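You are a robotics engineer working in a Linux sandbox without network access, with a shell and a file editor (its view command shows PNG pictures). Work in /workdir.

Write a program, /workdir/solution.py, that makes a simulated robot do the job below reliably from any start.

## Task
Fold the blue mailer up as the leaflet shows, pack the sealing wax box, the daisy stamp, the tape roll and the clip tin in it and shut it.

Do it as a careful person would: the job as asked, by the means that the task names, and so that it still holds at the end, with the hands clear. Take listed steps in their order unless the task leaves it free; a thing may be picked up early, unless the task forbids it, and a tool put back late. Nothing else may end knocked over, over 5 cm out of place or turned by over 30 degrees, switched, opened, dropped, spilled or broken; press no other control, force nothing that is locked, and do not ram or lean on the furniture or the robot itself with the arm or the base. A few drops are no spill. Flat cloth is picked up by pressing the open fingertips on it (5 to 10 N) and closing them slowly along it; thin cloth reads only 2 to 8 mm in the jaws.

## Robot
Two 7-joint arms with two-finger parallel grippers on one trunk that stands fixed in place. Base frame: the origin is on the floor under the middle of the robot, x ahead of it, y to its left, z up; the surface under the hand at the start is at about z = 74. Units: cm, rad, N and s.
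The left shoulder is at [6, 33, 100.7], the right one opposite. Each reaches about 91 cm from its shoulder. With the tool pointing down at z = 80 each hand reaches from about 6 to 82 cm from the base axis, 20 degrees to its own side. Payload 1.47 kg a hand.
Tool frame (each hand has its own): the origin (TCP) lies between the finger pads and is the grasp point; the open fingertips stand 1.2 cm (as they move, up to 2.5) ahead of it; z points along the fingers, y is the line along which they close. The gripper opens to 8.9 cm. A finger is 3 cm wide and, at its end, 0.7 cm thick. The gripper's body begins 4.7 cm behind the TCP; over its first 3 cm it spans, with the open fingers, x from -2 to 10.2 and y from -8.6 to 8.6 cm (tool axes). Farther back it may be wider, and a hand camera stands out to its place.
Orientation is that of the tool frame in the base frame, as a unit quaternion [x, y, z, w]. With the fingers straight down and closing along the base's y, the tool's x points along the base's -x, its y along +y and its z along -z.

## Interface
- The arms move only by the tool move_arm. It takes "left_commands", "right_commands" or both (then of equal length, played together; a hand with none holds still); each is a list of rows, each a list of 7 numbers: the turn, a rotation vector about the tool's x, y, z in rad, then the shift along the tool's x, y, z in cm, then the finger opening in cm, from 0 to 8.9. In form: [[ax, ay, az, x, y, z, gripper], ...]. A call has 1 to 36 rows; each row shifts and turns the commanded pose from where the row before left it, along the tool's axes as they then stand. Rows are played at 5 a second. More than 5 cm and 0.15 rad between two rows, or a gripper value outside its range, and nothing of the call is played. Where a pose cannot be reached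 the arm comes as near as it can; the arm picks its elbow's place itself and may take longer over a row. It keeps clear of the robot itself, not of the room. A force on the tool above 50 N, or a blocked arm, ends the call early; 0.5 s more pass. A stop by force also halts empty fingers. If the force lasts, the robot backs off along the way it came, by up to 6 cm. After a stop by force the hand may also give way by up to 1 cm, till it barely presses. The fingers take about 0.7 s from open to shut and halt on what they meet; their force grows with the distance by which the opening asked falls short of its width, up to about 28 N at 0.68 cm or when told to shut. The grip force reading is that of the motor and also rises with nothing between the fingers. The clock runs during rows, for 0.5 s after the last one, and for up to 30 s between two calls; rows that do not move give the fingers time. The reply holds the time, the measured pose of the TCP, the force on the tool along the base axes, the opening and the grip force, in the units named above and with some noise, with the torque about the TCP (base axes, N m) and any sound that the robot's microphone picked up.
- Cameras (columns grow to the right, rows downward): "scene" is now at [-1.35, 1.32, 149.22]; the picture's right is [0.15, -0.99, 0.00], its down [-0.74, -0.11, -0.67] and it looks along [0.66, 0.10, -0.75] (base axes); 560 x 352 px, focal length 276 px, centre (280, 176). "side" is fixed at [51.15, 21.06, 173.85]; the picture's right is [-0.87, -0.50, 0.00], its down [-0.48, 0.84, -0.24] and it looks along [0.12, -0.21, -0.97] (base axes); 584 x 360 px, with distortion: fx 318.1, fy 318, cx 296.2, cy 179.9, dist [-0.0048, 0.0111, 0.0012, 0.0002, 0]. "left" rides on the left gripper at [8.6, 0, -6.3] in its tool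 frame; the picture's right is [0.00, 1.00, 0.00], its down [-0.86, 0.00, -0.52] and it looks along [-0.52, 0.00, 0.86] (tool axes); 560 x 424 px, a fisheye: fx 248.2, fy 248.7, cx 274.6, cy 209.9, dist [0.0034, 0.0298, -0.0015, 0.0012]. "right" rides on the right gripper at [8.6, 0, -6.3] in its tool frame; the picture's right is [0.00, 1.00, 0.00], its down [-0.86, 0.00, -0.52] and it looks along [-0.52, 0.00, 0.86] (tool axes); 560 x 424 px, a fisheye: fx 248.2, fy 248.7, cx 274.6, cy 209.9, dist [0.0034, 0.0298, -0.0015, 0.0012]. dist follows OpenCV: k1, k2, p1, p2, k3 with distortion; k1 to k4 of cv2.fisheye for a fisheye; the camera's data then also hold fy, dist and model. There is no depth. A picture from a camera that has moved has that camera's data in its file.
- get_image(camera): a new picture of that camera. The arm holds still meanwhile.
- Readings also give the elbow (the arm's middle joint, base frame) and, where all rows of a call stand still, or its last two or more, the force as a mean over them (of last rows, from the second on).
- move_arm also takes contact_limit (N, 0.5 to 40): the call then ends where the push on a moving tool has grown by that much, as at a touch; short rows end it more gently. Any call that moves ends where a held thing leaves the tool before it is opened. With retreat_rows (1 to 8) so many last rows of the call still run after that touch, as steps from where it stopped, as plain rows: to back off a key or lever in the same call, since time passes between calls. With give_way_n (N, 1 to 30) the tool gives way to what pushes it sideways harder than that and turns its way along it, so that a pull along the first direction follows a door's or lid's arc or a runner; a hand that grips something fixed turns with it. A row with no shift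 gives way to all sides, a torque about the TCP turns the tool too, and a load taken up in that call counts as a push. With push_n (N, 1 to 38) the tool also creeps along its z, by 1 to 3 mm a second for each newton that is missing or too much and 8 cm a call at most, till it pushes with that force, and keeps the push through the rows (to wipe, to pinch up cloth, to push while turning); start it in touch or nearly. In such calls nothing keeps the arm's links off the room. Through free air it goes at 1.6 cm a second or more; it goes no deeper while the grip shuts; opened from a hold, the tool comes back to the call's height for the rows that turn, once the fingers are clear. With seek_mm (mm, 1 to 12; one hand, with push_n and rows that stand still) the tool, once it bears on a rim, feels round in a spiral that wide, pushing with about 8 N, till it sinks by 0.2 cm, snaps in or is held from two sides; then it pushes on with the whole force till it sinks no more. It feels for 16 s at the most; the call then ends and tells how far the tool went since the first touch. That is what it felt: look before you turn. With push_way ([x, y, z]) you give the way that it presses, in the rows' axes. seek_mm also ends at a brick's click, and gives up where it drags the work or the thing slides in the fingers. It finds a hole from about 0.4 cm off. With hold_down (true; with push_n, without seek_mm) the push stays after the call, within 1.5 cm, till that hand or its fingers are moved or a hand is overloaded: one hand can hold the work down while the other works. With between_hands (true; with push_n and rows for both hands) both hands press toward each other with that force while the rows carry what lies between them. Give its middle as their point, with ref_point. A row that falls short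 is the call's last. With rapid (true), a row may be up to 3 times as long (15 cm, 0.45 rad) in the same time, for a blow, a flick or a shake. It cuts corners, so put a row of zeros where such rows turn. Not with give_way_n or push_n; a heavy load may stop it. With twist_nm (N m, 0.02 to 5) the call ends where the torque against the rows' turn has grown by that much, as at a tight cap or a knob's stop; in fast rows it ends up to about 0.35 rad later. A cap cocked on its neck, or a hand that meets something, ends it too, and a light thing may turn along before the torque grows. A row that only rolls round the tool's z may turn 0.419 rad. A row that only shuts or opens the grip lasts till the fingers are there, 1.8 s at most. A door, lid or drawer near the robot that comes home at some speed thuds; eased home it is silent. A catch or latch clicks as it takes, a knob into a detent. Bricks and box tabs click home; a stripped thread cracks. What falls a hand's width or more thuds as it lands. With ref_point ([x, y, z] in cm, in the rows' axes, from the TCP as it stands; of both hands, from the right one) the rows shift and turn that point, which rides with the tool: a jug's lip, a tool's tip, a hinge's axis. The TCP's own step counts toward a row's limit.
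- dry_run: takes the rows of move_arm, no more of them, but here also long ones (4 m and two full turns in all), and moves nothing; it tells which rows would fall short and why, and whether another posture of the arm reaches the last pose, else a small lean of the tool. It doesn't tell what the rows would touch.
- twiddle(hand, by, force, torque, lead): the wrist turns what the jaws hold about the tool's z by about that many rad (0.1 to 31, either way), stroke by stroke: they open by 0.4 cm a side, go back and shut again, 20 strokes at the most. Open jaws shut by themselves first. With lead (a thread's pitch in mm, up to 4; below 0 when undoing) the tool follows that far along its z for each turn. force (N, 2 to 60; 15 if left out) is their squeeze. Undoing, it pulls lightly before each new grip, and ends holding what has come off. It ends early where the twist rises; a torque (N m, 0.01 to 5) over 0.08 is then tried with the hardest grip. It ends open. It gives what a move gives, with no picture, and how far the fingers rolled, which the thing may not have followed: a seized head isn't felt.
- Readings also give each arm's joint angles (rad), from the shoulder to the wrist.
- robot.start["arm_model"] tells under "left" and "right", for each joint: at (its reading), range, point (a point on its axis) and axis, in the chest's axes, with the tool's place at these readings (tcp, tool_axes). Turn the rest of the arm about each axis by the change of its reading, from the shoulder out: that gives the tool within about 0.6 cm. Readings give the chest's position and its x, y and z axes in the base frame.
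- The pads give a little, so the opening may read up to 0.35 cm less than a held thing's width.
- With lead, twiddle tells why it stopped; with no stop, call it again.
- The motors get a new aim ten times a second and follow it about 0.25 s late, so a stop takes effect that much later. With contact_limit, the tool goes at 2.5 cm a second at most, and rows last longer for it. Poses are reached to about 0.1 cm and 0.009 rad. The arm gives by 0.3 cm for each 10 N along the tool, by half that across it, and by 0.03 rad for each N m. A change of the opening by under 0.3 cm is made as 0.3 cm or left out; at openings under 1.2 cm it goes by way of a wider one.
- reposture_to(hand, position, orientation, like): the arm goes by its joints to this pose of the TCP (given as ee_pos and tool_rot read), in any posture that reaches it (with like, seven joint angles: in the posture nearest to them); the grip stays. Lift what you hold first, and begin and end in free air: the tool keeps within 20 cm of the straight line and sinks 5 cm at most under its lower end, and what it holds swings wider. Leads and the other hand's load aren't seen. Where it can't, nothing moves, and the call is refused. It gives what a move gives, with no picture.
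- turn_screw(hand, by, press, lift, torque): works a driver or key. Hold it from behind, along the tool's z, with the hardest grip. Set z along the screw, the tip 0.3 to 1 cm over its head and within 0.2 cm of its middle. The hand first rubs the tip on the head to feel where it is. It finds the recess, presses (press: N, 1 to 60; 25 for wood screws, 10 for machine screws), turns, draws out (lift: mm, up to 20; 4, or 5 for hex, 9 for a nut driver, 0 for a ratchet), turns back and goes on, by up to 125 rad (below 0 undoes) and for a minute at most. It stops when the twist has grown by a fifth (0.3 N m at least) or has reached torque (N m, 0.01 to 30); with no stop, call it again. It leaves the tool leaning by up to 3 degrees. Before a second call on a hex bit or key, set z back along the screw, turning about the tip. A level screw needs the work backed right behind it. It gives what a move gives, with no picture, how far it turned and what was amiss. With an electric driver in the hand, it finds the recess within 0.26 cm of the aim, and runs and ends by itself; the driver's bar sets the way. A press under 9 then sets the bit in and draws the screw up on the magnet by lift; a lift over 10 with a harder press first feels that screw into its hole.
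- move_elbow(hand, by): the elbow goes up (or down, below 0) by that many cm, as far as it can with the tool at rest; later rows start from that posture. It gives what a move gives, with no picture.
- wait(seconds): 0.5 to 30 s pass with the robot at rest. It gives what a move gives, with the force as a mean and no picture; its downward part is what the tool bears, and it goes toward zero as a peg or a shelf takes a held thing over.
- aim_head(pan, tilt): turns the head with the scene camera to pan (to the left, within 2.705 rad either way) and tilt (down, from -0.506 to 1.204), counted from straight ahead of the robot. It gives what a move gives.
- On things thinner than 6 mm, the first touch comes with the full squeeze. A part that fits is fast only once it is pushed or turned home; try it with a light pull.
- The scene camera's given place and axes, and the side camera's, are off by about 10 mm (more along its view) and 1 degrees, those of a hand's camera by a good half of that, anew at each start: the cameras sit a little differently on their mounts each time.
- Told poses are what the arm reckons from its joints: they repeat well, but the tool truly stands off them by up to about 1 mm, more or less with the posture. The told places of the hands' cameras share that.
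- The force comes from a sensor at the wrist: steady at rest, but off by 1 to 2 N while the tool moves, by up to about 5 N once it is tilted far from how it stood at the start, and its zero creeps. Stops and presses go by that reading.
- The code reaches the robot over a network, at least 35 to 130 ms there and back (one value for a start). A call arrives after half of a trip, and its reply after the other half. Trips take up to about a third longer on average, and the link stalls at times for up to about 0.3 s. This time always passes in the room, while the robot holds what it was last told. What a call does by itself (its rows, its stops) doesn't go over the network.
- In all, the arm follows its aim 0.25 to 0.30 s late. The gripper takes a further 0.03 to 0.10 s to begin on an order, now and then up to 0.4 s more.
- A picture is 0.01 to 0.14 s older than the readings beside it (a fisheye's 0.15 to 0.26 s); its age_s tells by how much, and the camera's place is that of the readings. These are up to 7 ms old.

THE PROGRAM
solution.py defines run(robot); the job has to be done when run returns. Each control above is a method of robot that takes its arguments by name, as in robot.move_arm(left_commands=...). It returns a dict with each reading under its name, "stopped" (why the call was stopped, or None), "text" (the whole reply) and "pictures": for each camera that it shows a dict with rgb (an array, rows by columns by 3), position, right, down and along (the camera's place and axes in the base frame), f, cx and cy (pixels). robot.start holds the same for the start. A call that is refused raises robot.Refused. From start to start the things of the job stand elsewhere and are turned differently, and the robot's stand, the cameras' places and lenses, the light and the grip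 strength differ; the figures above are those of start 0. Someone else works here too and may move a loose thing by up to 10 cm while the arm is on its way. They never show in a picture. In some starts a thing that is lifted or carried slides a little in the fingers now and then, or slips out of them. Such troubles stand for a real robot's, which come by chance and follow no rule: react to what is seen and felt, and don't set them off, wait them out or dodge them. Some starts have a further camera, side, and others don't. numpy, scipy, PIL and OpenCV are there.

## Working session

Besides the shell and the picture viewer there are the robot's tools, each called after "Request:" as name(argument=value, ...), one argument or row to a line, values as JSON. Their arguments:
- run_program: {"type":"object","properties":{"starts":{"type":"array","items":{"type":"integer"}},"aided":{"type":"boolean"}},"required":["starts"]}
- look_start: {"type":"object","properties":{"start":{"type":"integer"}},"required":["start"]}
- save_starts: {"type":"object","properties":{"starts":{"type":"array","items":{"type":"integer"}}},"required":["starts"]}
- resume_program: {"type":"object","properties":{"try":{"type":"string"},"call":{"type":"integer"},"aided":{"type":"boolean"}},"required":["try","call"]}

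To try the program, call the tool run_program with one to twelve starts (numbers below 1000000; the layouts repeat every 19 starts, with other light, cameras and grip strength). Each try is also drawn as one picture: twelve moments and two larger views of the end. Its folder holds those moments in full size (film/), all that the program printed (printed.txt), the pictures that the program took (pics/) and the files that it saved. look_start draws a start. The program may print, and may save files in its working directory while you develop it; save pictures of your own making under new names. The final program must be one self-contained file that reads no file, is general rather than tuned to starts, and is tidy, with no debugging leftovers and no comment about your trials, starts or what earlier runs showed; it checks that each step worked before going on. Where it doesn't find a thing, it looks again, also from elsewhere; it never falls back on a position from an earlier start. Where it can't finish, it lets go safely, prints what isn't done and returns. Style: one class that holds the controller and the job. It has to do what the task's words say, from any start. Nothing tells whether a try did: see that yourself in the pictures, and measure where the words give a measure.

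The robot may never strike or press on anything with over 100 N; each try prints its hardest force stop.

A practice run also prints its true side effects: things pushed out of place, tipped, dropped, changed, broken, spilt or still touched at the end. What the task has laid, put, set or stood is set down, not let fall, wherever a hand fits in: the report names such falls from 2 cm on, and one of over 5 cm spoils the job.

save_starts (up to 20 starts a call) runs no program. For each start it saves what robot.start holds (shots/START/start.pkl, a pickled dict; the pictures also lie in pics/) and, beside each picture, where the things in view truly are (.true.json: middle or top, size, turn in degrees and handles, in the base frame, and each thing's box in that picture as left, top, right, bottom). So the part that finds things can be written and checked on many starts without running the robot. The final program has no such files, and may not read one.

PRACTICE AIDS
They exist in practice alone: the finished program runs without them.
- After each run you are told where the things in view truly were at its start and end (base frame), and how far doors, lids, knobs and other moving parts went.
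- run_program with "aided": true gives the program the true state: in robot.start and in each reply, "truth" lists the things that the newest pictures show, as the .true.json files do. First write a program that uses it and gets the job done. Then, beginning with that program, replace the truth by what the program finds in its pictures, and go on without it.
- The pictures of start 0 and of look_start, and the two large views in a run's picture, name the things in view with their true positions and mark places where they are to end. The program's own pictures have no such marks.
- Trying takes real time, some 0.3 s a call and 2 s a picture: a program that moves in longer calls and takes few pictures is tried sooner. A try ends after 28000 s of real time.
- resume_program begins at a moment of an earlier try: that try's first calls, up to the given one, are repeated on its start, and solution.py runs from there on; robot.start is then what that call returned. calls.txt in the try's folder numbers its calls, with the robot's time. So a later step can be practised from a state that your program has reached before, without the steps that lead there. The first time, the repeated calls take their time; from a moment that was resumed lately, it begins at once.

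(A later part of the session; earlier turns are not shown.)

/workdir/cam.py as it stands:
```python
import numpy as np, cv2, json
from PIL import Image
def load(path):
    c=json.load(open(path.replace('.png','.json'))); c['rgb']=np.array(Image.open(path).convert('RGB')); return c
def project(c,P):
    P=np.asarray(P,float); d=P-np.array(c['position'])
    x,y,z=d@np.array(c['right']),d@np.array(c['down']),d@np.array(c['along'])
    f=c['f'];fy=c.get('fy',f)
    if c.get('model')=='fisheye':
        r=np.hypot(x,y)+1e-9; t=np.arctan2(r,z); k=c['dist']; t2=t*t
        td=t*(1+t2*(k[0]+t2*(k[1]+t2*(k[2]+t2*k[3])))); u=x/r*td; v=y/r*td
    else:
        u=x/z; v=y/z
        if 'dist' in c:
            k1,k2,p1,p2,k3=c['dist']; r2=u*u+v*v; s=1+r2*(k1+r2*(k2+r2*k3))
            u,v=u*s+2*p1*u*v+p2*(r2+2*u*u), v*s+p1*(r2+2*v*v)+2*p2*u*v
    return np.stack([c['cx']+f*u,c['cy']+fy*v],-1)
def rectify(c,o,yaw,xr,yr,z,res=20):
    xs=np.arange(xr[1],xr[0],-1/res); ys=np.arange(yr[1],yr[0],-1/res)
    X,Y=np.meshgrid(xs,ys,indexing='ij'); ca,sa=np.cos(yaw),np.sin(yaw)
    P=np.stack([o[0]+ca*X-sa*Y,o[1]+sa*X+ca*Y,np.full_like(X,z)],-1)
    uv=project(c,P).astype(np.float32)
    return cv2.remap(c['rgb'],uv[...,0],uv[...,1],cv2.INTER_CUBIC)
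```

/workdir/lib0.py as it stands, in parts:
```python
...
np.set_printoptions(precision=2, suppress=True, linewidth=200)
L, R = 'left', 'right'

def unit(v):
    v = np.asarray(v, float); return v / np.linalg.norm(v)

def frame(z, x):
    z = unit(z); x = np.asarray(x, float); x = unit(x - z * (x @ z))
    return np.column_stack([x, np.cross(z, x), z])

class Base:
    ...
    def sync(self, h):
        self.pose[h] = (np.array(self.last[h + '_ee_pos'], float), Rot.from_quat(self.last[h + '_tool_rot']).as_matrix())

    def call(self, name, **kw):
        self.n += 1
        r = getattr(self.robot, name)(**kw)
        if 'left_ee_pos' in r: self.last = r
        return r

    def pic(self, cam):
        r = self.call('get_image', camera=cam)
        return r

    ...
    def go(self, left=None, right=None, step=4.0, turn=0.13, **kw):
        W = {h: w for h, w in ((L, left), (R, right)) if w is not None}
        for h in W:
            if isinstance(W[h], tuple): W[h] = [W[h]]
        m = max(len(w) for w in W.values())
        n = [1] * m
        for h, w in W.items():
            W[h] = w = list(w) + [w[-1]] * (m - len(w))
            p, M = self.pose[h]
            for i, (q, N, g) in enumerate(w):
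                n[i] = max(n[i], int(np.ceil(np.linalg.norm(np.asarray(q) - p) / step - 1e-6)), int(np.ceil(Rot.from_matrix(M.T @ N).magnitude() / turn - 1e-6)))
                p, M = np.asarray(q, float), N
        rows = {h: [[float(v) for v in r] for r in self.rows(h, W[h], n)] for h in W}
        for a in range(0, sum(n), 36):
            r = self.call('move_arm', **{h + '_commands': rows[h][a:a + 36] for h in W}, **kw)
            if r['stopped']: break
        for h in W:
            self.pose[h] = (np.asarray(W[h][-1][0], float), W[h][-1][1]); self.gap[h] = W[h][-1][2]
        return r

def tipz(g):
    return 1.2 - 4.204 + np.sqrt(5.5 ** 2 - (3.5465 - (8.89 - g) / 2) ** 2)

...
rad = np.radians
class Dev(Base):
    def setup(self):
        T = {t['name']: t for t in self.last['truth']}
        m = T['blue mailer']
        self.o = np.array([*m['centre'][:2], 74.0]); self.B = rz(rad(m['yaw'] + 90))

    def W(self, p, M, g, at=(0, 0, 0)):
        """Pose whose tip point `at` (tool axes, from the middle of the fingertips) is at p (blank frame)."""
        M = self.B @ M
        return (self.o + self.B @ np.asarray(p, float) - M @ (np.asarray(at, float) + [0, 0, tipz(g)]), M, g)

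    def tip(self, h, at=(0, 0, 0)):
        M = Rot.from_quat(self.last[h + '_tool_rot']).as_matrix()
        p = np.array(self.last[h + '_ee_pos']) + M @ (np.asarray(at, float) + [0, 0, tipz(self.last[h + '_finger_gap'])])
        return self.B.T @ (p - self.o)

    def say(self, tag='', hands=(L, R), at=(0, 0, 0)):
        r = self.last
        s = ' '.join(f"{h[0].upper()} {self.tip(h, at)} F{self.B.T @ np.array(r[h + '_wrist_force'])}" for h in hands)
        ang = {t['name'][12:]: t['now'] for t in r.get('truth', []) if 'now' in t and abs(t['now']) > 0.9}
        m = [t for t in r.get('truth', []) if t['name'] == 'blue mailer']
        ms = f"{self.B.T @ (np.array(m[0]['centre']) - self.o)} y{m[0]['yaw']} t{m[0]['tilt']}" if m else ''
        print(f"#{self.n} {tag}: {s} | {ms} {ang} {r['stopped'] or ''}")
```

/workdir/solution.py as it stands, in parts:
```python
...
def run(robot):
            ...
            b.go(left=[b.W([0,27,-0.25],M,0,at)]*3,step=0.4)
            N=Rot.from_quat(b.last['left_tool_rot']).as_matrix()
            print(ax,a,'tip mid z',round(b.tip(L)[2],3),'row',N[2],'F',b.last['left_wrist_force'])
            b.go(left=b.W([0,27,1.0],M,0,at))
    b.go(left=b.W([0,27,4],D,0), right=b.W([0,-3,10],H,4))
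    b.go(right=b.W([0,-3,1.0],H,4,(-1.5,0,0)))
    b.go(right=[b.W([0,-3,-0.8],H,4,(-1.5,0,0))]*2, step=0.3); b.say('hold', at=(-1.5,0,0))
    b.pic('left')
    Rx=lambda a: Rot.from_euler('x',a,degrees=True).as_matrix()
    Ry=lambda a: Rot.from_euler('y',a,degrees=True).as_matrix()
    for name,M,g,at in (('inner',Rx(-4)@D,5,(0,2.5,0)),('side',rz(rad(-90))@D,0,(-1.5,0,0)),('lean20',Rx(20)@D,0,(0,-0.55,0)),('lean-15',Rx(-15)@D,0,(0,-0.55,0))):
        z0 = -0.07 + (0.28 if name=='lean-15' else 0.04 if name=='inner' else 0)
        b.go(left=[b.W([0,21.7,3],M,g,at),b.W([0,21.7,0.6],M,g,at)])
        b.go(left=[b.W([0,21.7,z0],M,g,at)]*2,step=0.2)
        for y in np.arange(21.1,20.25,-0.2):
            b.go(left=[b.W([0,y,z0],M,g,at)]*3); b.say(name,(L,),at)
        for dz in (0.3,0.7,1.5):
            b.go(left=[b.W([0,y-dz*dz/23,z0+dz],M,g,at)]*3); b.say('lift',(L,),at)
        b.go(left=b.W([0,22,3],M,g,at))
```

```bash
cd /workdir; head -19 runs/007_start0/printed.txt | cut -c1-400
```

```text
x 0 tip mid z 0.018 row [ 0. -0. -1.] F [-1.4, -0.4, 4.7]
x 10 tip mid z 0.075 row [-0.   -0.18 -0.98] F [-1.6, -0.2, 4.9]
x 20 tip mid z 0.124 row [-0.   -0.2  -0.98] F [0.3, 0.3, 0.6]
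x 30 tip mid z 0.855 row [-0.02 -0.2  -0.98] F [0.1, -0.1, 0.1]
x 45 tip mid z 0.673 row [-0.02 -0.21 -0.98] F [0.3, -0.1, 0.7]
y -10 tip mid z 0.499 row [-0.16  0.53 -0.83] F [1.5, -0.2, 3.0]
y -20 tip mid z 0.727 row [-0.3   0.54 -0.79] F [-0.2, -1.6, 3.1]
y -35 tip mid z 1.014 row [-0.5   0.53 -0.68] F [-0.6, -1.4, 3.6]
y -50 tip mid z 1.243 row [-0.65  0.54 -0.53] F [-1.0, -1.5, 5.4]
#31 hold: L [ 1.57 23.61  3.74] F[ 0.08 -0.5  -0.1 ] R [ 0.18 -2.68  0.18] F[-1.31 -3.16  7.1 ] | [0.  0.  0.1] y-88.0 t0 {} 
#35 inner: L [ 0.62 20.44  0.46] F[-7.57  3.77 21.4 ] | [ 0.2  -0.11  0.1 ] y-88.0 t0 {} 
#36 inner: L [ 0.63 20.43  0.44] F[-9.33  5.13 24.2 ] | [ 0.2  -0.11  0.1 ] y-88.0 t0 {} 
#37 inner: L [ 0.71 20.4   0.46] F[-10.06   7.16  26.3 ] | [ 0.2  -0.11  0.1 ] y-88.0 t0 {} 
#38 inner: L [ 0.74 20.38  0.46] F[-10.     8.85  28.1 ] | [ 0.2  -0.11  0.1 ] y-88.0 t0 {} 
#39 inner: L [ 0.76 20.34  0.45] F[-9.05 10.12 29.3 ] | [ 0.19 -0.21  0.1 ] y-88.0 t0 {} 
#40 lift: L [ 0.8  20.2   0.48] F[-5.85 10.01 22.8 ] | [ 0.29 -0.21  0.1 ] y-88.0 t0 {} 
#41 lift: L [ 0.77 19.78  0.51] F[-1.32  8.15 15.6 ] | [ 0.29 -0.31  0.1 ] y-88.0 t0 {} 
#42 lift: L [ 0.56 18.9   0.59] F[0.87 1.97 4.2 ] | [ 0.29 -0.31  0.1 ] y-88.0 t0 {} 
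#46 side: L [ 1.82 18.09  1.02] F[-0.01 -0.3   0.3 ] | [ 0.29 -0.31  0.1 ] y-88.0 t0 {} 
```

```bash
cd /workdir
cat > kin.py <<'E'
import numpy as np, pickle
from scipy.spatial.transform import Rotation as Rot
class Arm:
    def __init__(s, m, chest=(0,0,100.7)):
        s.q0=np.array(m['at']); s.rng=np.array(m['range']); s.pt=np.array(m['point'])+chest; s.ax=np.array(m['axis']); s.ax/=np.linalg.norm(s.ax,axis=1)[:,None]
        s.tcp=np.array(m['tcp'])+chest; s.M=Rot.from_matrix(np.array(m['tool_axes']).T).as_matrix()
    def fk(s,q):
        Rm=np.eye(3); t=np.zeros(3); P=[];A=[]
        for i in range(7):
            p=Rm@s.pt[i]+t; a=Rm@s.ax[i]; P.append(p); A.append(a)
            th=q[i]-s.q0[i]; K=np.array([[0,-a[2],a[1]],[a[2],0,-a[0]],[-a[1],a[0],0]]); Q=np.eye(3)+np.sin(th)*K+(1-np.cos(th))*K@K
            Rm=Q@Rm; t=Q@(t-p)+p
        return Rm@s.tcp+t, Rm@s.M, np.array(P), np.array(A)
    def ik(s,q,p,M,it=30):
        q=np.array(q,float)
        for k in range(it):
            c,N,P,A=s.fk(q)
            e=np.r_[(p-c)/30,Rot.from_matrix(M@N.T).as_rotvec()]
            if np.linalg.norm(e)<1e-3: break
            J=np.vstack([np.cross(A,c-P).T/30,A.T])
            m=np.minimum(q-s.rng[:,0],s.rng[:,1]-q); w=np.clip(m/0.4,0.05,1)
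            d=w*((J*w).T@np.linalg.solve((J*w)@(J*w).T+2e-3*np.eye(6),e))
            q=np.clip(q+d*min(1,0.3/np.abs(d).max()),s.rng[:,0],s.rng[:,1])
        c,N,P,A=s.fk(q)
        return q,np.linalg.norm(p-c),Rot.from_matrix(M@N.T).magnitude()
def arms(start=0):
    st=pickle.load(open(f'/workdir/shots/{start}/start.pkl','rb'))
    return {h:Arm(st['arm_model'][h]) for h in ('left','right')}
E
python3 - <<'E'
import re
s=open('/workdir/lib0.py').read()
s=s.replace("""        for h in W:
            self.pose[h] = (np.asarray(W[h][-1][0], float), W[h][-1][1]); self.gap[h] = W[h][-1][2]
        return r
""","""            if 'short' in r['text']: break
        extra = [l for l in r['text'].split('\\n') if not l.startswith(('clock', 'left_', 'right_', 'chest', 'head pan')) and 'joints allow' not in l]
        if extra: log(f'#{self.n} !!', ' / '.join(extra)[:420])
        for h in W:
            self.pose[h] = (np.asarray(W[h][-1][0], float), W[h][-1][1]); self.gap[h] = W[h][-1][2]
            want = self.pose[h]; self.sync(h); got = self.pose[h]
            d = np.linalg.norm(want[0] - got[0]); a = Rot.from_matrix(want[1].T @ got[1]).magnitude()
            f = np.linalg.norm(r[h + '_wrist_force'])
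            if r['stopped'] or 'short' in r['text'] or 'push_n' in kw or 'give_way_n' in kw or (f < 3 and (d > 0.45 or a > 0.04)):
                log(f'#{self.n} resync {h} {d:.2f} {a:.3f}', r[h + '_joint angles'])
            else:
                self.pose[h] = want
        return r
""")
s=s.replace("L, R = 'left', 'right'\n","""L, R = 'left', 'right'
LOG = open('log.txt', 'w')
def log(*a):
    print(*a, file=LOG, flush=True)
""")
s=s.replace('print(f"#{self.n} {tag}','log(f"#{self.n} {tag}')
s+='''
Rx=lambda a: Rot.from_euler('x',a,degrees=True).as_matrix()
Ry=lambda a: Rot.from_euler('y',a,degrees=True).as_matrix()
Rz=lambda a: Rot.from_euler('z',a,degrees=True).as_matrix()
D = frame([0,0,-1],[1,0,0])
def ori(az, tilt, roll=0):
    """Tool pointing `tilt` degrees from straight down toward azimuth az, camera on top, rolled about its z."""
    return Rz(az) @ Ry(-tilt) @ D @ Rz(roll)
'''
open('/workdir/lib0.py','w').write(s)
E
cat > exp.py <<'E'
def run(robot):
    b = Dev(robot); b.setup()
    H = ori(60,40)
    b.go(left=b.W([0,20,20],ori(-90,0),0), right=([55,-20,100],ori(90,0),4))
    b.go(left=b.W([0,25,6],D,0))
    for ax,angs in (('x',(0,-10,-20,-30,-45)),('y',(10,20,35,50))):
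        for a in angs:
            M = D @ Rot.from_euler(ax,a,degrees=True).as_matrix()
            at = (0,0.55*np.sign(M[2,1])*-1,0) if ax=='x' else (-1.5*np.sign(M[2,0]),0,0)
            b.go(left=b.W([0,25,1.0],M,0,at))
            b.go(left=[b.W([0,25,-0.3],M,0,at)]*3,step=0.4)
            N=Rot.from_quat(b.last['left_tool_rot']).as_matrix()
            log(ax,a,'tip mid z',round(b.tip(L)[2],3),'row',N[2],'F',b.last['left_wrist_force'])
            b.go(left=b.W([0,25,1.0],M,0,at))
    b.go(left=b.W([0,25,4],D,0), right=b.W([0,-3,10],H,4))
    b.go(right=b.W([0,-3,1.0],H,4,(-1.5,0,0)))
    b.go(right=[b.W([0,-3,-0.8],H,4,(-1.5,0,0))]*2, step=0.3); b.say('hold', at=(-1.5,0,0))
    b.pic('left')
    for name,M,g,at in (('inner',Rx(-4)@D,5,(0,-2.5,0)),('side',ori(-90,0),0,(1.5,0,0)),('lean25',Rx(25)@D,0,(0,0.55,0))):
        z0 = -0.15
        b.go(left=[b.W([0,21.7,3],M,g,at),b.W([0,21.7,0.6],M,g,at)])
        b.go(left=[b.W([0,21.7,z0],M,g,at)]*2,step=0.2)
        for y in np.arange(21.0,20.1,-0.2):
            b.go(left=[b.W([0,y,z0],M,g,at)]*3); b.say(name,(L,),at)
        for dz in (0.3,0.7,1.5):
            b.go(left=[b.W([0,y-dz*dz/23,z0+dz],M,g,at)]*3); b.say('lift',(L,),at)
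        b.go(left=b.W([0,22,3],M,g,at))
E
cat lib0.py exp.py > solution.py
```

```text
(no output)
```

Request:
run_program(
  starts=[0],
  aided=true,
)

```text
start 0: the program ran to its end; ended at 93 s after 66 calls; force stops 0; side effects: mailer is still touched; picture: runs/008_start0/film.png
truly, at the start (base frame, cm): blue mailer middle [58.6, 23.9, 74.1], turned -88.0 degrees; sealing wax box middle [76.2, -18.1, 75.4], turned -88.0 degrees; blue mailer inside top [59.0, 23.9, 74.2], turned -88.0 degrees; daisy stamp middle [67.2, -8.5, 75.5], turned 179.0 degrees; tape roll middle [75.1, -7.7, 75.4], turned -174.0 degrees; clip tin middle [68.3, -19.5, 75.4], turned -159.0 degrees; blue mailer front wall middle [50.1, 23.5, 74.1], turned to 0.0 degrees (shut 90.0, open 0.0); blue mailer right front ear middle [50.8, 12.2, 74.1], turned to -0.0 degrees (shut 90.0, open 0.0); blue mailer left front ear middle [49.8, 34.8, 74.1], turned to -0.0 degrees (shut 90.0, open 0.0); blue mailer right outer wall middle [59.1, 11.9, 74.1], turned to -0.0 degrees (shut 90.0, open 0.0); blue mailer left outer wall middle [58.0, 35.8, 74.1], turned to -0.0 degrees (shut 90.0, open 0.0); blue mailer right wall top middle [59.2, 8.8, 74.1], turned to 0.0 degrees (shut 90.0, open 0.0); blue mailer back wall middle [67.0, 24.2, 74.1], turned to -0.0 degrees (shut 90.0, open 0.0); blue mailer left wall top middle [57.9, 38.9, 74.1], turned to 0.0 degrees (shut 90.0, open 0.0); gift tray middle [71.8, -14.1, 74.6], turned -174.0 degrees; blue mailer right inner wall middle [59.3, 5.8, 74.1], turned to 0.0 degrees (shut 90.0, open 0.0)
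truly, at the end (base frame, cm): blue mailer middle [58.8, 23.8, 74.1], turned -87.0 degrees; sealing wax box middle [76.2, -18.1, 75.4], turned -88.0 degrees; blue mailer inside top [59.2, 23.8, 74.2], turned -87.0 degrees; daisy stamp middle [67.2, -8.5, 75.5], turned 179.0 degrees; tape roll middle [75.1, -7.7, 75.4], turned -174.0 degrees; clip tin middle [68.3, -19.5, 75.4], turned -159.0 degrees; blue mailer left inner wall middle [57.9, 41.8, 74.2], turned to 0.7 degrees (shut 90.0, open 0.0); blue mailer left wall top middle [58.0, 38.8, 74.1], turned to 0.6 degrees (shut 90.0, open 0.0); blue mailer front wall middle [50.4, 23.3, 74.1], turned to 0.0 degrees (shut 90.0, open 0.0); blue mailer right outer wall middle [59.4, 11.8, 74.1], turned to 0.0 degrees (shut 90.0, open 0.0); blue mailer back wall middle [67.2, 24.2, 74.1], turned to 0.0 degrees (shut 90.0, open 0.0); blue mailer left outer wall middle [58.2, 35.7, 74.1], turned to 0.0 degrees (shut 90.0, open 0.0); blue mailer right front ear middle [51.0, 12.1, 74.1], turned to 0.0 degrees (shut 90.0, open 0.0); blue mailer right back ear middle [67.6, 12.9, 74.1], turned to 0.0 degrees (shut 90.0, open 0.0); blue mailer right wall top middle [59.5, 8.7, 74.1], turned to -0.0 degrees (shut 90.0, open 0.0); blue mailer left back ear middle [66.5, 35.5, 74.1], turned to 0.0 degrees (shut 90.0, open 0.0)
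truly, parts that move: blue mailer front wall turns from 90 (shut) to 0 (open) degrees: 0 at the start, 0 to 0 on the way, 0 at the end; blue mailer right front ear turns from 90 (shut) to 0 (open) degrees: -0 at the start, -0 to -0 on the way, 0 at the end; blue mailer left front ear turns from 90 (shut) to 0 (open) degrees: -0 at the start, -0 to -0 on the way, 0 at the end; blue mailer right outer wall turns from 90 (shut) to 0 (open) degrees: -0 at the start, -0 to -0 on the way, 0 at the end; blue mailer left outer wall turns from 90 (shut) to 0 (open) degrees: -0 at the start, -0 to 1.6 on the way, 0 at the end; blue mailer right wall top turns from 90 (shut) to 0 (open) degrees: 0 at the start, 0 to 0 on the way, -0 at the end; blue mailer back wall turns from 90 (shut) to 0 (open) degrees: -0 at the start, -0 to -0 on the way, 0 at the end; blue mailer left wall top turns from 90 (shut) to 0 (open) degrees: 0 at the start, 0 to 6.6 on the way, 0.6 at the end
```

```bash
cd /workdir; cat $(ls -d runs/* | tail -1)/log.txt
```

```text
x 0 tip mid z 0.018 row [ 0.  0. -1.] F [-1.7, -0.5, 5.9]
x -10 tip mid z 0.095 row [ 0.    0.18 -0.98] F [-2.0, -1.0, 5.6]
x -20 tip mid z 0.163 row [-0.    0.34 -0.94] F [-2.7, -0.7, 6.6]
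x -30 tip mid z 0.226 row [ 0.    0.5  -0.86] F [-2.1, -0.6, 6.0]
#15 !! the left forearm leant on something, up to 21 N / stops so far: 1 / stopped in row 3 (left hand): the arm was blocked (forearm on something outside); the commanded pose is now the measured one
#15 resync left 0.60 0.207 [1.983, -0.913, -2.318, 1.679, -0.122, 1.035, -0.37]
#16 !! the left forearm leant on something, up to 60 N / hardest press of base, trunk or arm so far: 60 N / stops so far: 2 / stopped in row 3 (left hand): the arm was blocked (forearm on something outside); the commanded pose is now the measured one
#16 resync left 2.21 0.187 [2.032, -0.88, -2.377, 1.665, -0.033, 1.047, -0.438]
x -45 tip mid z 1.84 row [ 0.01  0.56 -0.83] F [0.5, 0.0, 0.4]
#17 !! the left forearm leant on something, up to 22 N / hardest press of base, trunk or arm so far: 60 N / stops so far: 3 / stopped in row 2 (left hand): the arm was blocked (forearm on something outside); the commanded pose is now the measured one
#17 resync left 1.07 0.137 [2.021, -0.918, -2.367, 1.627, -0.019, 1.091, -0.456]
#18 !! the left forearm leant on something, up to 15 N / hardest press of base, trunk or arm so far: 60 N / stops so far: 3
#19 !! hardest press of base, trunk or arm so far: 60 N / stops so far: 3
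y 10 tip mid z 0.285 row [ 0.18 -0.   -0.98] F [-3.3, -0.2, 8.5]
#20 !! hardest press of base, trunk or arm so far: 60 N / stops so far: 3
#21 !! hardest press of base, trunk or arm so far: 60 N / stops so far: 3
#22 !! hardest press of base, trunk or arm so far: 60 N / stops so far: 3
y 20 tip mid z 0.493 row [ 0.34 -0.   -0.94] F [-3.4, -1.1, 8.5]
#23 !! hardest press of base, trunk or arm so far: 60 N / stops so far: 3
#24 !! hardest press of base, trunk or arm so far: 60 N / stops so far: 3
#25 !! hardest press of base, trunk or arm so far: 60 N / stops so far: 3
y 35 tip mid z 0.897 row [ 0.57 -0.   -0.82] F [-1.0, 1.0, 7.2]
#26 !! hardest press of base, trunk or arm so far: 60 N / stops so far: 3
#27 !! hardest press of base, trunk or arm so far: 60 N / stops so far: 3
#28 !! hardest press of base, trunk or arm so far: 60 N / stops so far: 3
y 50 tip mid z 1.143 row [ 0.77 -0.01 -0.64] F [-2.1, -1.7, 8.5]
#29 !! hardest press of base, trunk or arm so far: 60 N / stops so far: 3
#30 !! hardest press of base, trunk or arm so far: 60 N / stops so far: 3
#31 !! hardest press of base, trunk or arm so far: 60 N / stops so far: 3
#32 !! hardest press of base, trunk or arm so far: 60 N / stops so far: 3
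#32 hold: L [-1.58 25.18  3.9 ] F[ 0.29 -0.21  0.3 ] R [ 0.15 -2.78  0.15] F[-1.93 -3.63 10.4 ] | [0.1 0.1 0.1] y-88.0 t0 {} 
#34 !! hardest press of base, trunk or arm so far: 60 N / stops so far: 3
#35 !! hardest press of base, trunk or arm so far: 60 N / stops so far: 3
#36 !! hardest press of base, trunk or arm so far: 60 N / stops so far: 3
#36 inner: L [ 0.03 21.55  0.06] F[-0.6   2.92  5.6 ] | [0.1 0.1 0.1] y-88.0 t0 {} 
#37 !! hardest press of base, trunk or arm so far: 60 N / stops so far: 3
#37 inner: L [ 0.06 21.32  0.07] F[-0.71  2.53  5.3 ] | [0.1 0.1 0.1] y-88.0 t0 {} 
#38 !! hardest press of base, trunk or arm so far: 60 N / stops so far: 3
#38 inner: L [ 0.11 21.1   0.05] F[-0.51  2.62  5.5 ] | [0.1 0.1 0.1] y-88.0 t0 {} 
#39 !! hardest press of base, trunk or arm so far: 60 N / stops so far: 3
#39 inner: L [ 0.09 20.86  0.06] F[-0.11  2.61  4.9 ] | [0.1 0.1 0.1] y-88.0 t0 {} 
#40 !! hardest press of base, trunk or arm so far: 60 N / stops so far: 3
#40 inner: L [ 0.12 20.76  0.07] F[-1.3   2.95  6.  ] | [0.1 0.1 0.1] y-88.0 t0 {} 
#41 !! hardest press of base, trunk or arm so far: 60 N / stops so far: 3
#41 lift: L [ 0.06 20.55  0.22] F[-0.04  1.7   3.  ] | [0.1 0.1 0.1] y-88.0 t0 {} 
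#42 !! hardest press of base, trunk or arm so far: 60 N / stops so far: 3
#42 lift: L [ 0.   20.33  0.43] F[-0.11 -0.2   0.2 ] | [0.1 0.1 0.1] y-88.0 t0 {} 
#43 !! hardest press of base, trunk or arm so far: 60 N / stops so far: 3
#43 lift: L [-0.06 20.27  1.26] F[ 0.1 -0.1  0.2] | [0.1 0.1 0.1] y-88.0 t0 {} 
#44 !! hardest press of base, trunk or arm so far: 60 N / stops so far: 3
#45 !! hardest press of base, trunk or arm so far: 60 N / stops so far: 3
#46 !! hardest press of base, trunk or arm so far: 60 N / stops so far: 3
#47 !! hardest press of base, trunk or arm so far: 60 N / stops so far: 3
#47 side: L [ 0.02 21.4   0.02] F[-0.3   3.01  5.5 ] | [0.1 0.1 0.1] y-88.0 t0 {} 
#48 !! hardest press of base, trunk or arm so far: 60 N / stops so far: 3
#48 side: L [ 0.05 21.24  0.02] F[-0.78  3.33  5.6 ] | [0.1 0.1 0.1] y-88.0 t0 {} 
#49 !! hardest press of base, trunk or arm so far: 60 N / stops so far: 3
#49 side: L [ 0.11 21.04  0.01] F[-0.38  3.42  5.5 ] | [0.1 0.1 0.1] y-88.0 t0 {} 
#50 !! hardest press of base, trunk or arm so far: 60 N / stops so far: 3
#50 side: L [ 0.09 20.93  0.02] F[-0.67  3.73  5.8 ] | [0.1 0.1 0.1] y-88.0 t0 {} 
#51 !! hardest press of base, trunk or arm so far: 60 N / stops so far: 3
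#51 side: L [ 0.09 20.92  0.01] F[1.22 6.36 5.3 ] | [0.1 0.1 0.1] y-88.0 t0 {} 
#52 !! hardest press of base, trunk or arm so far: 60 N / stops so far: 3
#52 lift: L [ 0.   20.83  0.  ] F[0.6  5.58 0.6 ] | [ 0.1 -0.   0.1] y-87.0 t0 {} 
#53 !! hardest press of base, trunk or arm so far: 60 N / stops so far: 3
#53 lift: L [ 0.   20.75  0.44] F[0.79 5.48 0.1 ] | [ 0.1 -0.1  0.1] y-87.0 t0 {'left outer wall': 1.6} 
#54 !! hardest press of base, trunk or arm so far: 60 N / stops so far: 3
#54 lift: L [-0.01 20.65  1.21] F[0.55 4.38 0.6 ] | [ 0.1 -0.1  0.1] y-87.0 t0 {'left inner wall': 4.3, 'left wall top': 4.4, 'left outer wall': 1.5} 
#55 !! hardest press of base, trunk or arm so far: 60 N / stops so far: 3
#56 !! hardest press of base, trunk or arm so far: 60 N / stops so far: 3
#57 !! hardest press of base, trunk or arm so far: 60 N / stops so far: 3
#58 !! hardest press of base, trunk or arm so far: 60 N / stops so far: 3
#58 lean25: L [ 0.02 21.79 -0.01] F[0.11 5.9  5.3 ] | [ 0.1 -0.1  0.1] y-87.0 t0 {} 
#59 !! hardest press of base, trunk or arm so far: 60 N / stops so far: 3
#59 lean25: L [ 0.01 21.79 -0.01] F[0.18 8.   5.5 ] | [ 0.1 -0.1  0.1] y-87.0 t0 {} 
#60 !! hardest press of base, trunk or arm so far: 60 N / stops so far: 3
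#60 lean25: L [ 0.01 21.79 -0.01] F[0.25 9.9  5.5 ] | [ 0.1 -0.1  0.1] y-87.0 t0 {} 
#61 !! hardest press of base, trunk or arm so far: 60 N / stops so far: 3
#61 lean25: L [ 0.   20.91 -0.02] F[-1.08  3.34  5.6 ] | [ 0.2  -0.11  0.1 ] y-87.0 t0 {} 
#62 !! hardest press of base, trunk or arm so far: 60 N / stops so far: 3
#62 lean25: L [-0.   20.9  -0.03] F[-0.01  5.3   5.2 ] | [ 0.2  -0.11  0.1 ] y-87.0 t0 {} 
#63 !! hardest press of base, trunk or arm so far: 60 N / stops so far: 3
#63 lift: L [-0.04 20.86  0.01] F[1.36 4.66 0.5 ] | [ 0.19 -0.21  0.1 ] y-87.0 t0 {} 
#64 !! hardest press of base, trunk or arm so far: 60 N / stops so far: 3
#64 lift: L [-0.04 20.82  0.37] F[0.66 4.58 0.5 ] | [ 0.19 -0.21  0.1 ] y-87.0 t0 {'left inner wall': 2.4, 'left wall top': 2.4} 
#65 !! hardest press of base, trunk or arm so far: 60 N / stops so far: 3
#65 lift: L [-0.04 20.71  1.21] F[0.05 4.4  0.7 ] | [ 0.19 -0.21  0.1 ] y-87.0 t0 {'left inner wall': 6.7, 'left wall top': 6.6} 
#66 !! hardest press of base, trunk or arm so far: 60 N / stops so far: 3
```

```bash
cd /workdir
python3 - <<'E'
s=open('/workdir/lib0.py').read()
s=s.replace("('clock', 'left_', 'right_', 'chest', 'head pan')","('clock', 'left_', 'right_', 'chest', 'head pan', 'hardest', 'stops so')")
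open('/workdir/lib0.py','w').write(s)
E
cat > exp.py <<'E'
def run(robot):
    b = Dev(robot); b.setup()
    H = ori(60,40)
    b.go(left=b.W([-8,0,20],ori(-90,0),0), right=([55,-20,100],ori(90,0),4))
    b.go(left=b.W([-12,3,12],ori(0,20),0), right=b.W([2.5,-5,10],H,4))
    b.go(right=b.W([2.5,-5,1.0],H,4,(-1.5,0,0)))
    b.go(right=[b.W([2.5,-5,-0.8],H,4,(-1.5,0,0))]*2, step=0.3); b.say('hold', at=(-1.5,0,0))
    b.pic('left')
    M = ori(0,30); at=(1.5,0,0)
    def P(a, r=4.6): return b.W([-5.6-r*np.cos(rad(a)),4,0.1+r*np.sin(rad(a))],M,0,at)
    b.go(left=[b.W([-13,4,3],M,0,at), b.W([-13,4,-0.8],M,0,at), b.W([-10.8,4,-0.8],M,0,at)],step=1.5); b.say('under',(L,),at)
    b.go(left=[b.W([-10.8,4,0.6],M,0,at)],step=1); b.say('under',(L,),at)
    prev=10
    for a in (30,60,90,110,125):
        b.go(left=[P(x) for x in np.arange(prev,a+1,5)]+[P(a)]*3); b.say(f'at {a}',(L,),at)
        if a==90: b.pic('scene'); b.pic('right')
        back=max(10,a-50)
        b.go(left=[P(x) for x in np.arange(a,back-1,-10)]+[P(back)]*2); b.say(f'back',(L,),at)
        b.call('wait',seconds=3); b.say('later',(L,),at)
        prev=back
    b.call('wait',seconds=20); b.say('later',(L,),at)
    b.pic('left'); b.pic('right')
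E
cat lib0.py exp.py > solution.py
```

```text
(no output)
```

Request:
run_program(
  starts=[0],
  aided=true,
)

```text
start 0: the program ran to its end; ended at 81 s after 27 calls; force stops 0; side effects: mailer is still touched; mailer front is still touched; picture: runs/009_start0/film.png
truly, at the start (base frame, cm): blue mailer middle [58.6, 23.9, 74.1], turned -88.0 degrees; sealing wax box middle [76.2, -18.1, 75.4], turned -88.0 degrees; blue mailer inside top [59.0, 23.9, 74.2], turned -88.0 degrees; daisy stamp middle [67.2, -8.5, 75.5], turned 179.0 degrees; tape roll middle [75.1, -7.7, 75.4], turned -174.0 degrees; clip tin middle [68.3, -19.5, 75.4], turned -159.0 degrees; blue mailer front wall middle [50.1, 23.5, 74.1], turned to 0.0 degrees (shut 90.0, open 0.0); blue mailer right front ear middle [50.8, 12.2, 74.1], turned to -0.0 degrees (shut 90.0, open 0.0); blue mailer left front ear middle [49.8, 34.8, 74.1], turned to -0.0 degrees (shut 90.0, open 0.0); blue mailer right outer wall middle [59.1, 11.9, 74.1], turned to -0.0 degrees (shut 90.0, open 0.0); blue mailer left outer wall middle [58.0, 35.8, 74.1], turned to -0.0 degrees (shut 90.0, open 0.0); blue mailer right wall top middle [59.2, 8.8, 74.1], turned to 0.0 degrees (shut 90.0, open 0.0); blue mailer back wall middle [67.0, 24.2, 74.1], turned to -0.0 degrees (shut 90.0, open 0.0); blue mailer left wall top middle [57.9, 38.9, 74.1], turned to 0.0 degrees (shut 90.0, open 0.0); gift tray middle [71.8, -14.1, 74.6], turned -174.0 degrees; blue mailer right inner wall middle [59.3, 5.8, 74.1], turned to 0.0 degrees (shut 90.0, open 0.0)
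truly, at the end (base frame, cm): blue mailer middle [60.4, 23.7, 74.1], turned -97.0 degrees; sealing wax box middle [76.2, -18.1, 75.4], turned -88.0 degrees; blue mailer inside top [60.8, 23.6, 74.2], turned -97.0 degrees; daisy stamp middle [67.2, -8.5, 75.5], turned 179.0 degrees; tape roll middle [75.1, -7.7, 75.4], turned -174.0 degrees; clip tin middle [68.3, -19.5, 75.4], turned -159.0 degrees; blue mailer front wall middle [53.1, 24.6, 76.3], turned to 50.4 degrees (shut 90.0, open 0.0); blue mailer right outer wall middle [59.0, 11.8, 74.1], turned to 0.0 degrees (shut 90.0, open 0.0); blue mailer back wall middle [68.8, 22.6, 74.1], turned to 0.0 degrees (shut 90.0, open 0.0); blue mailer right back ear middle [67.3, 11.4, 74.1], turned to 0.0 degrees (shut 90.0, open 0.0); blue mailer left front ear middle [54.5, 35.8, 76.2], turned to 0.0 degrees (shut 90.0, open 0.0); blue mailer right wall top middle [58.6, 8.8, 74.1], turned to 0.0 degrees (shut 90.0, open 0.0); blue mailer right front ear middle [51.8, 13.3, 76.2], turned to 0.0 degrees (shut 90.0, open 0.0); blue mailer right inner wall middle [58.2, 5.7, 74.1], turned to 0.0 degrees (shut 90.0, open 0.0); blue mailer left outer wall middle [61.9, 35.5, 74.1], turned to 0.0 degrees (shut 90.0, open 0.0); blue mailer lid middle [77.1, 21.6, 74.1], turned to -0.0 degrees (shut 90.0, open 0.0)
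truly, parts that move: blue mailer front wall turns from 90 (shut) to 0 (open) degrees: 0 at the start, 0 to 95.4 on the way, 50.4 at the end; blue mailer right front ear turns from 90 (shut) to 0 (open) degrees: -0 at the start, -0 to -0 on the way, 0 at the end; blue mailer left front ear turns from 90 (shut) to 0 (open) degrees: -0 at the start, -0 to -0 on the way, 0 at the end; blue mailer right outer wall turns from 90 (shut) to 0 (open) degrees: -0 at the start, -0 to -0 on the way, 0 at the end; blue mailer left outer wall turns from 90 (shut) to 0 (open) degrees: -0 at the start, -0 to -0 on the way, 0 at the end; blue mailer right wall top turns from 90 (shut) to 0 (open) degrees: 0 at the start, 0 to 0 on the way, 0 at the end; blue mailer back wall turns from 90 (shut) to 0 (open) degrees: -0 at the start, -0 to -0 on the way, 0 at the end; blue mailer left wall top turns from 90 (shut) to 0 (open) degrees: 0 at the start, 0 to 0 on the way, 0 at the end
```

```bash
cd /workdir; cat $(ls -d runs/* | tail -1)/log.txt
```

```text
#4 hold: L [-13.49   2.95  11.46] F[0.51 0.18 0.4 ] R [ 2.68 -4.85  0.17] F[-1.85 -4.24  9.1 ] | [0.1 0.1 0.1] y-88.0 t0 {} 
#6 under: L [-10.91   4.    -0.84] F[0.51 0.28 0.3 ] | [0.1 0.1 0.1] y-88.0 t0 {} 
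#7 under: L [-10.94   3.99   0.54] F[-1.18  0.64  0.4 ] | [0.11 0.2  0.1 ] y-88.0 t0 {'front wall': 8.6} 
#8 at 30: L [-9.74  4.03  2.37] F[-1.76  1.06 -1.1 ] | [0.61 0.18 0.1 ] y-90.0 t0 {'front wall': 28.7} 
#9 back: L [-10.21   3.95   0.91] F[ 0.7  -0.02  0.3 ] | [0.61 0.18 0.1 ] y-90.0 t0 {'front wall': 14.0} 
#10 later: L [-10.23   3.96   0.91] F[0.5  0.08 0.3 ] | [0.61 0.18 0.1 ] y-90.0 t0 {'front wall': 13.6} 
#11 at 60: L [-7.93  4.07  4.1 ] F[-1.08  0.54  0.4 ] | [0.61 0.18 0.1 ] y-90.0 t0 {'front wall': 54.2} 
#12 back: L [-10.15   3.94   0.93] F[0.2  0.09 0.6 ] | [0.61 0.18 0.1 ] y-90.0 t0 {'front wall': 25.4} 
#13 later: L [-10.15   3.93   0.94] F[0.31 0.19 0.6 ] | [0.61 0.18 0.1 ] y-90.0 t0 {'front wall': 25.4} 
#14 at 90: L [-5.71  4.02  4.71] F[-1.31 -0.15  0.  ] | [0.61 0.18 0.1 ] y-90.0 t0 {'front wall': 80.7} 
#17 back: L [-9.15  3.99  3.1 ] F[ 0.4  -0.01  0.2 ] | [0.61 0.18 0.1 ] y-90.0 t0 {'front wall': 40.4} 
#18 later: L [-9.14  4.    3.11] F[ 0.5  -0.12  0.2 ] | [0.61 0.18 0.1 ] y-90.0 t0 {'front wall': 40.4} 
#19 at 110: L [-4.29  3.99  4.48] F[-4.31 -0.25  2.2 ] | [0.81 0.17 0.1 ] y-91.0 t0 {'front wall': 95.4} 
#20 back: L [-7.9   4.    4.13] F[ 0.2  -0.11  0.3 ] | [0.81 0.17 0.1 ] y-91.0 t0 {'front wall': 52.8} 
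#21 later: L [-7.91  3.99  4.14] F[-0.  -0.1  0.2] | [0.81 0.17 0.1 ] y-91.0 t0 {'front wall': 52.7} 
#22 at 125: L [-3.17  4.07  3.89] F[-3.78  0.53  2.  ] | [ 1.79 -0.26  0.1 ] y-97.0 t0 {'front wall': 91.7} 
#23 back: L [-6.78  4.03  4.59] F[ 0.29 -0.31  0.3 ] | [ 1.79 -0.26  0.1 ] y-97.0 t0 {'front wall': 50.5} 
#24 later: L [-6.78  4.03  4.59] F[ 0.19 -0.31  0.4 ] | [ 1.79 -0.26  0.1 ] y-97.0 t0 {'front wall': 50.4} 
#25 later: L [-6.78  4.03  4.59] F[ 0.09 -0.2   0.5 ] | [ 1.79 -0.26  0.1 ] y-97.0 t0 {'front wall': 50.4} 
```

```bash
cd /workdir; cat > mont.py <<'E'
import sys,glob,os
from PIL import Image, ImageDraw
def latest(): return sorted(glob.glob('/workdir/runs/*'),key=lambda p:int(os.path.basename(p).split('_')[0]))[-1]
if __name__=='__main__':
    a=sys.argv[1:]
    run=latest()
    if a and a[0].startswith('r='): run=sorted(glob.glob(f'/workdir/runs/{int(a[0][2:]):03d}_*'))[0]; a=a[1:]
    fs=sorted(f for f in glob.glob(run+'/pics/*.png') if not os.path.basename(f).startswith('000'))
    if a: fs=[f for f in fs if any(k in os.path.basename(f) for k in a)]
    fs=fs[-9:]
    n=len(fs); cols=3 if n>4 else 2
    W,H=560,424
    M=Image.new('RGB',(W*cols,H*((n+cols-1)//cols)))
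    for i,f in enumerate(fs):
        im=Image.open(f).convert('RGB')
        if 'left' in f or 'right' in f: im=im.rotate(180)
        im=im.point(lambda v:int(255*(v/255)**0.8))
        ImageDraw.Draw(im).text((5,5),os.path.basename(f),fill=(255,255,0)); M.paste(im,((i%cols)*W,(i//cols)*H))
    M.save('/workdir/tmp/a.png'); print(run,[os.path.basename(f) for f in fs])
E
python3 mont.py
```

```text
/workdir/runs/009_start0 ['006_left.png', '020_scene.png', '021_right.png', '036_left.png', '037_right.png']
```

View /workdir/tmp/a.png

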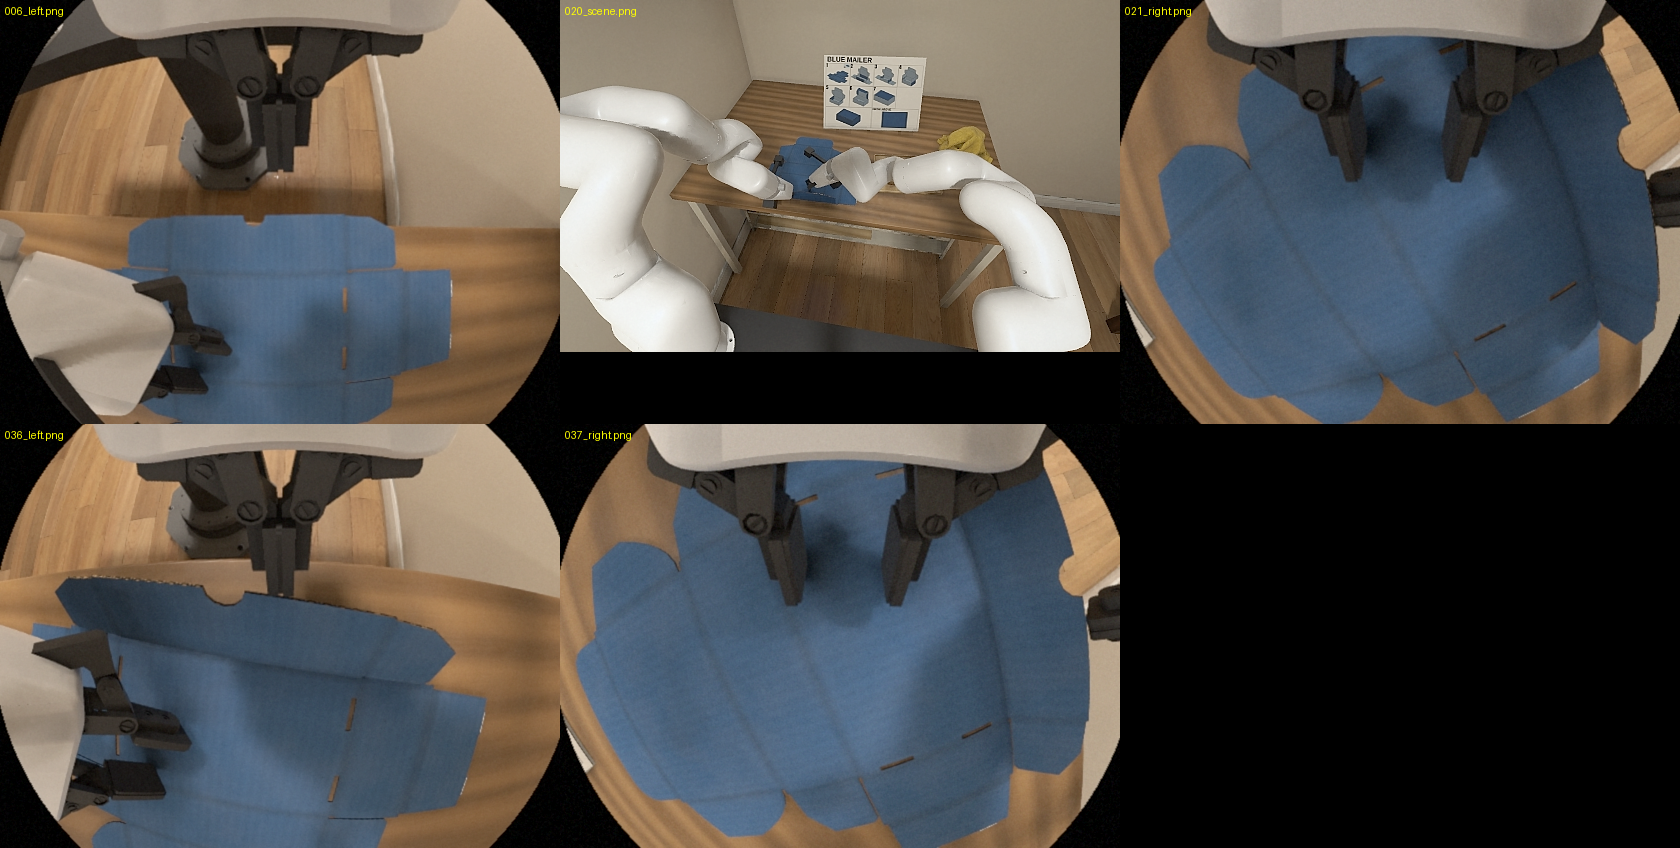

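```bash
cd /workdir; cat > exp.py <<'E'
def run(robot):
    b = Dev(robot); b.setup()
    H = ori(90,45)
    b.go(left=b.W([-8,0,20],ori(-90,0),0), right=([55,-20,100],ori(90,0),4))
    b.go(left=b.W([-12,3,12],ori(0,20),0), right=b.W([7,-5,10],H,6))
    b.go(right=b.W([7,-5,1.0],H,6,(-1.5,0,0)))
    b.go(right=[b.W([7,-5,-1.6],H,6,(-1.5,0,0))]*2, step=0.5); b.say('hold', at=(-1.5,0,0))
    b.pic('left')
    at=(1.5,0,0)
    def Mo(a): return ori(0,30)
    def P(a, r=4.6): return b.W([-5.6-r*np.cos(rad(a))-0.15*np.sin(rad(a)),2,0.1+r*np.sin(rad(a))-0.15*np.cos(rad(a))],Mo(a),0,at if a<150 else (0,0,0))
    M=Mo(0)
    b.go(left=[b.W([-13,2,3],M,0,at), b.W([-13,2,-0.8],M,0,at), b.W([-10.8,2,-0.8],M,0,at)],step=1.5)
    b.go(left=[b.W([-10.8,2,0.6],M,0,at)],step=1); b.say('under',(L,),at)
    prev=10
    for a in (90,110,125,140):
        b.go(left=[P(x) for x in np.arange(prev,a+1,5)]+[P(a)]*3); b.say(f'at {a}',(L,),at)
        if a in(110,140): b.pic('right')
        back=max(10,a-60)
        b.go(left=[P(x) for x in np.arange(a,back-1,-10)]+[P(back)]*3); b.say(f'back',(L,),at)
        prev=back
    b.pic('right')
E
cat lib0.py exp.py > solution.py
```

```text
(no output)
```

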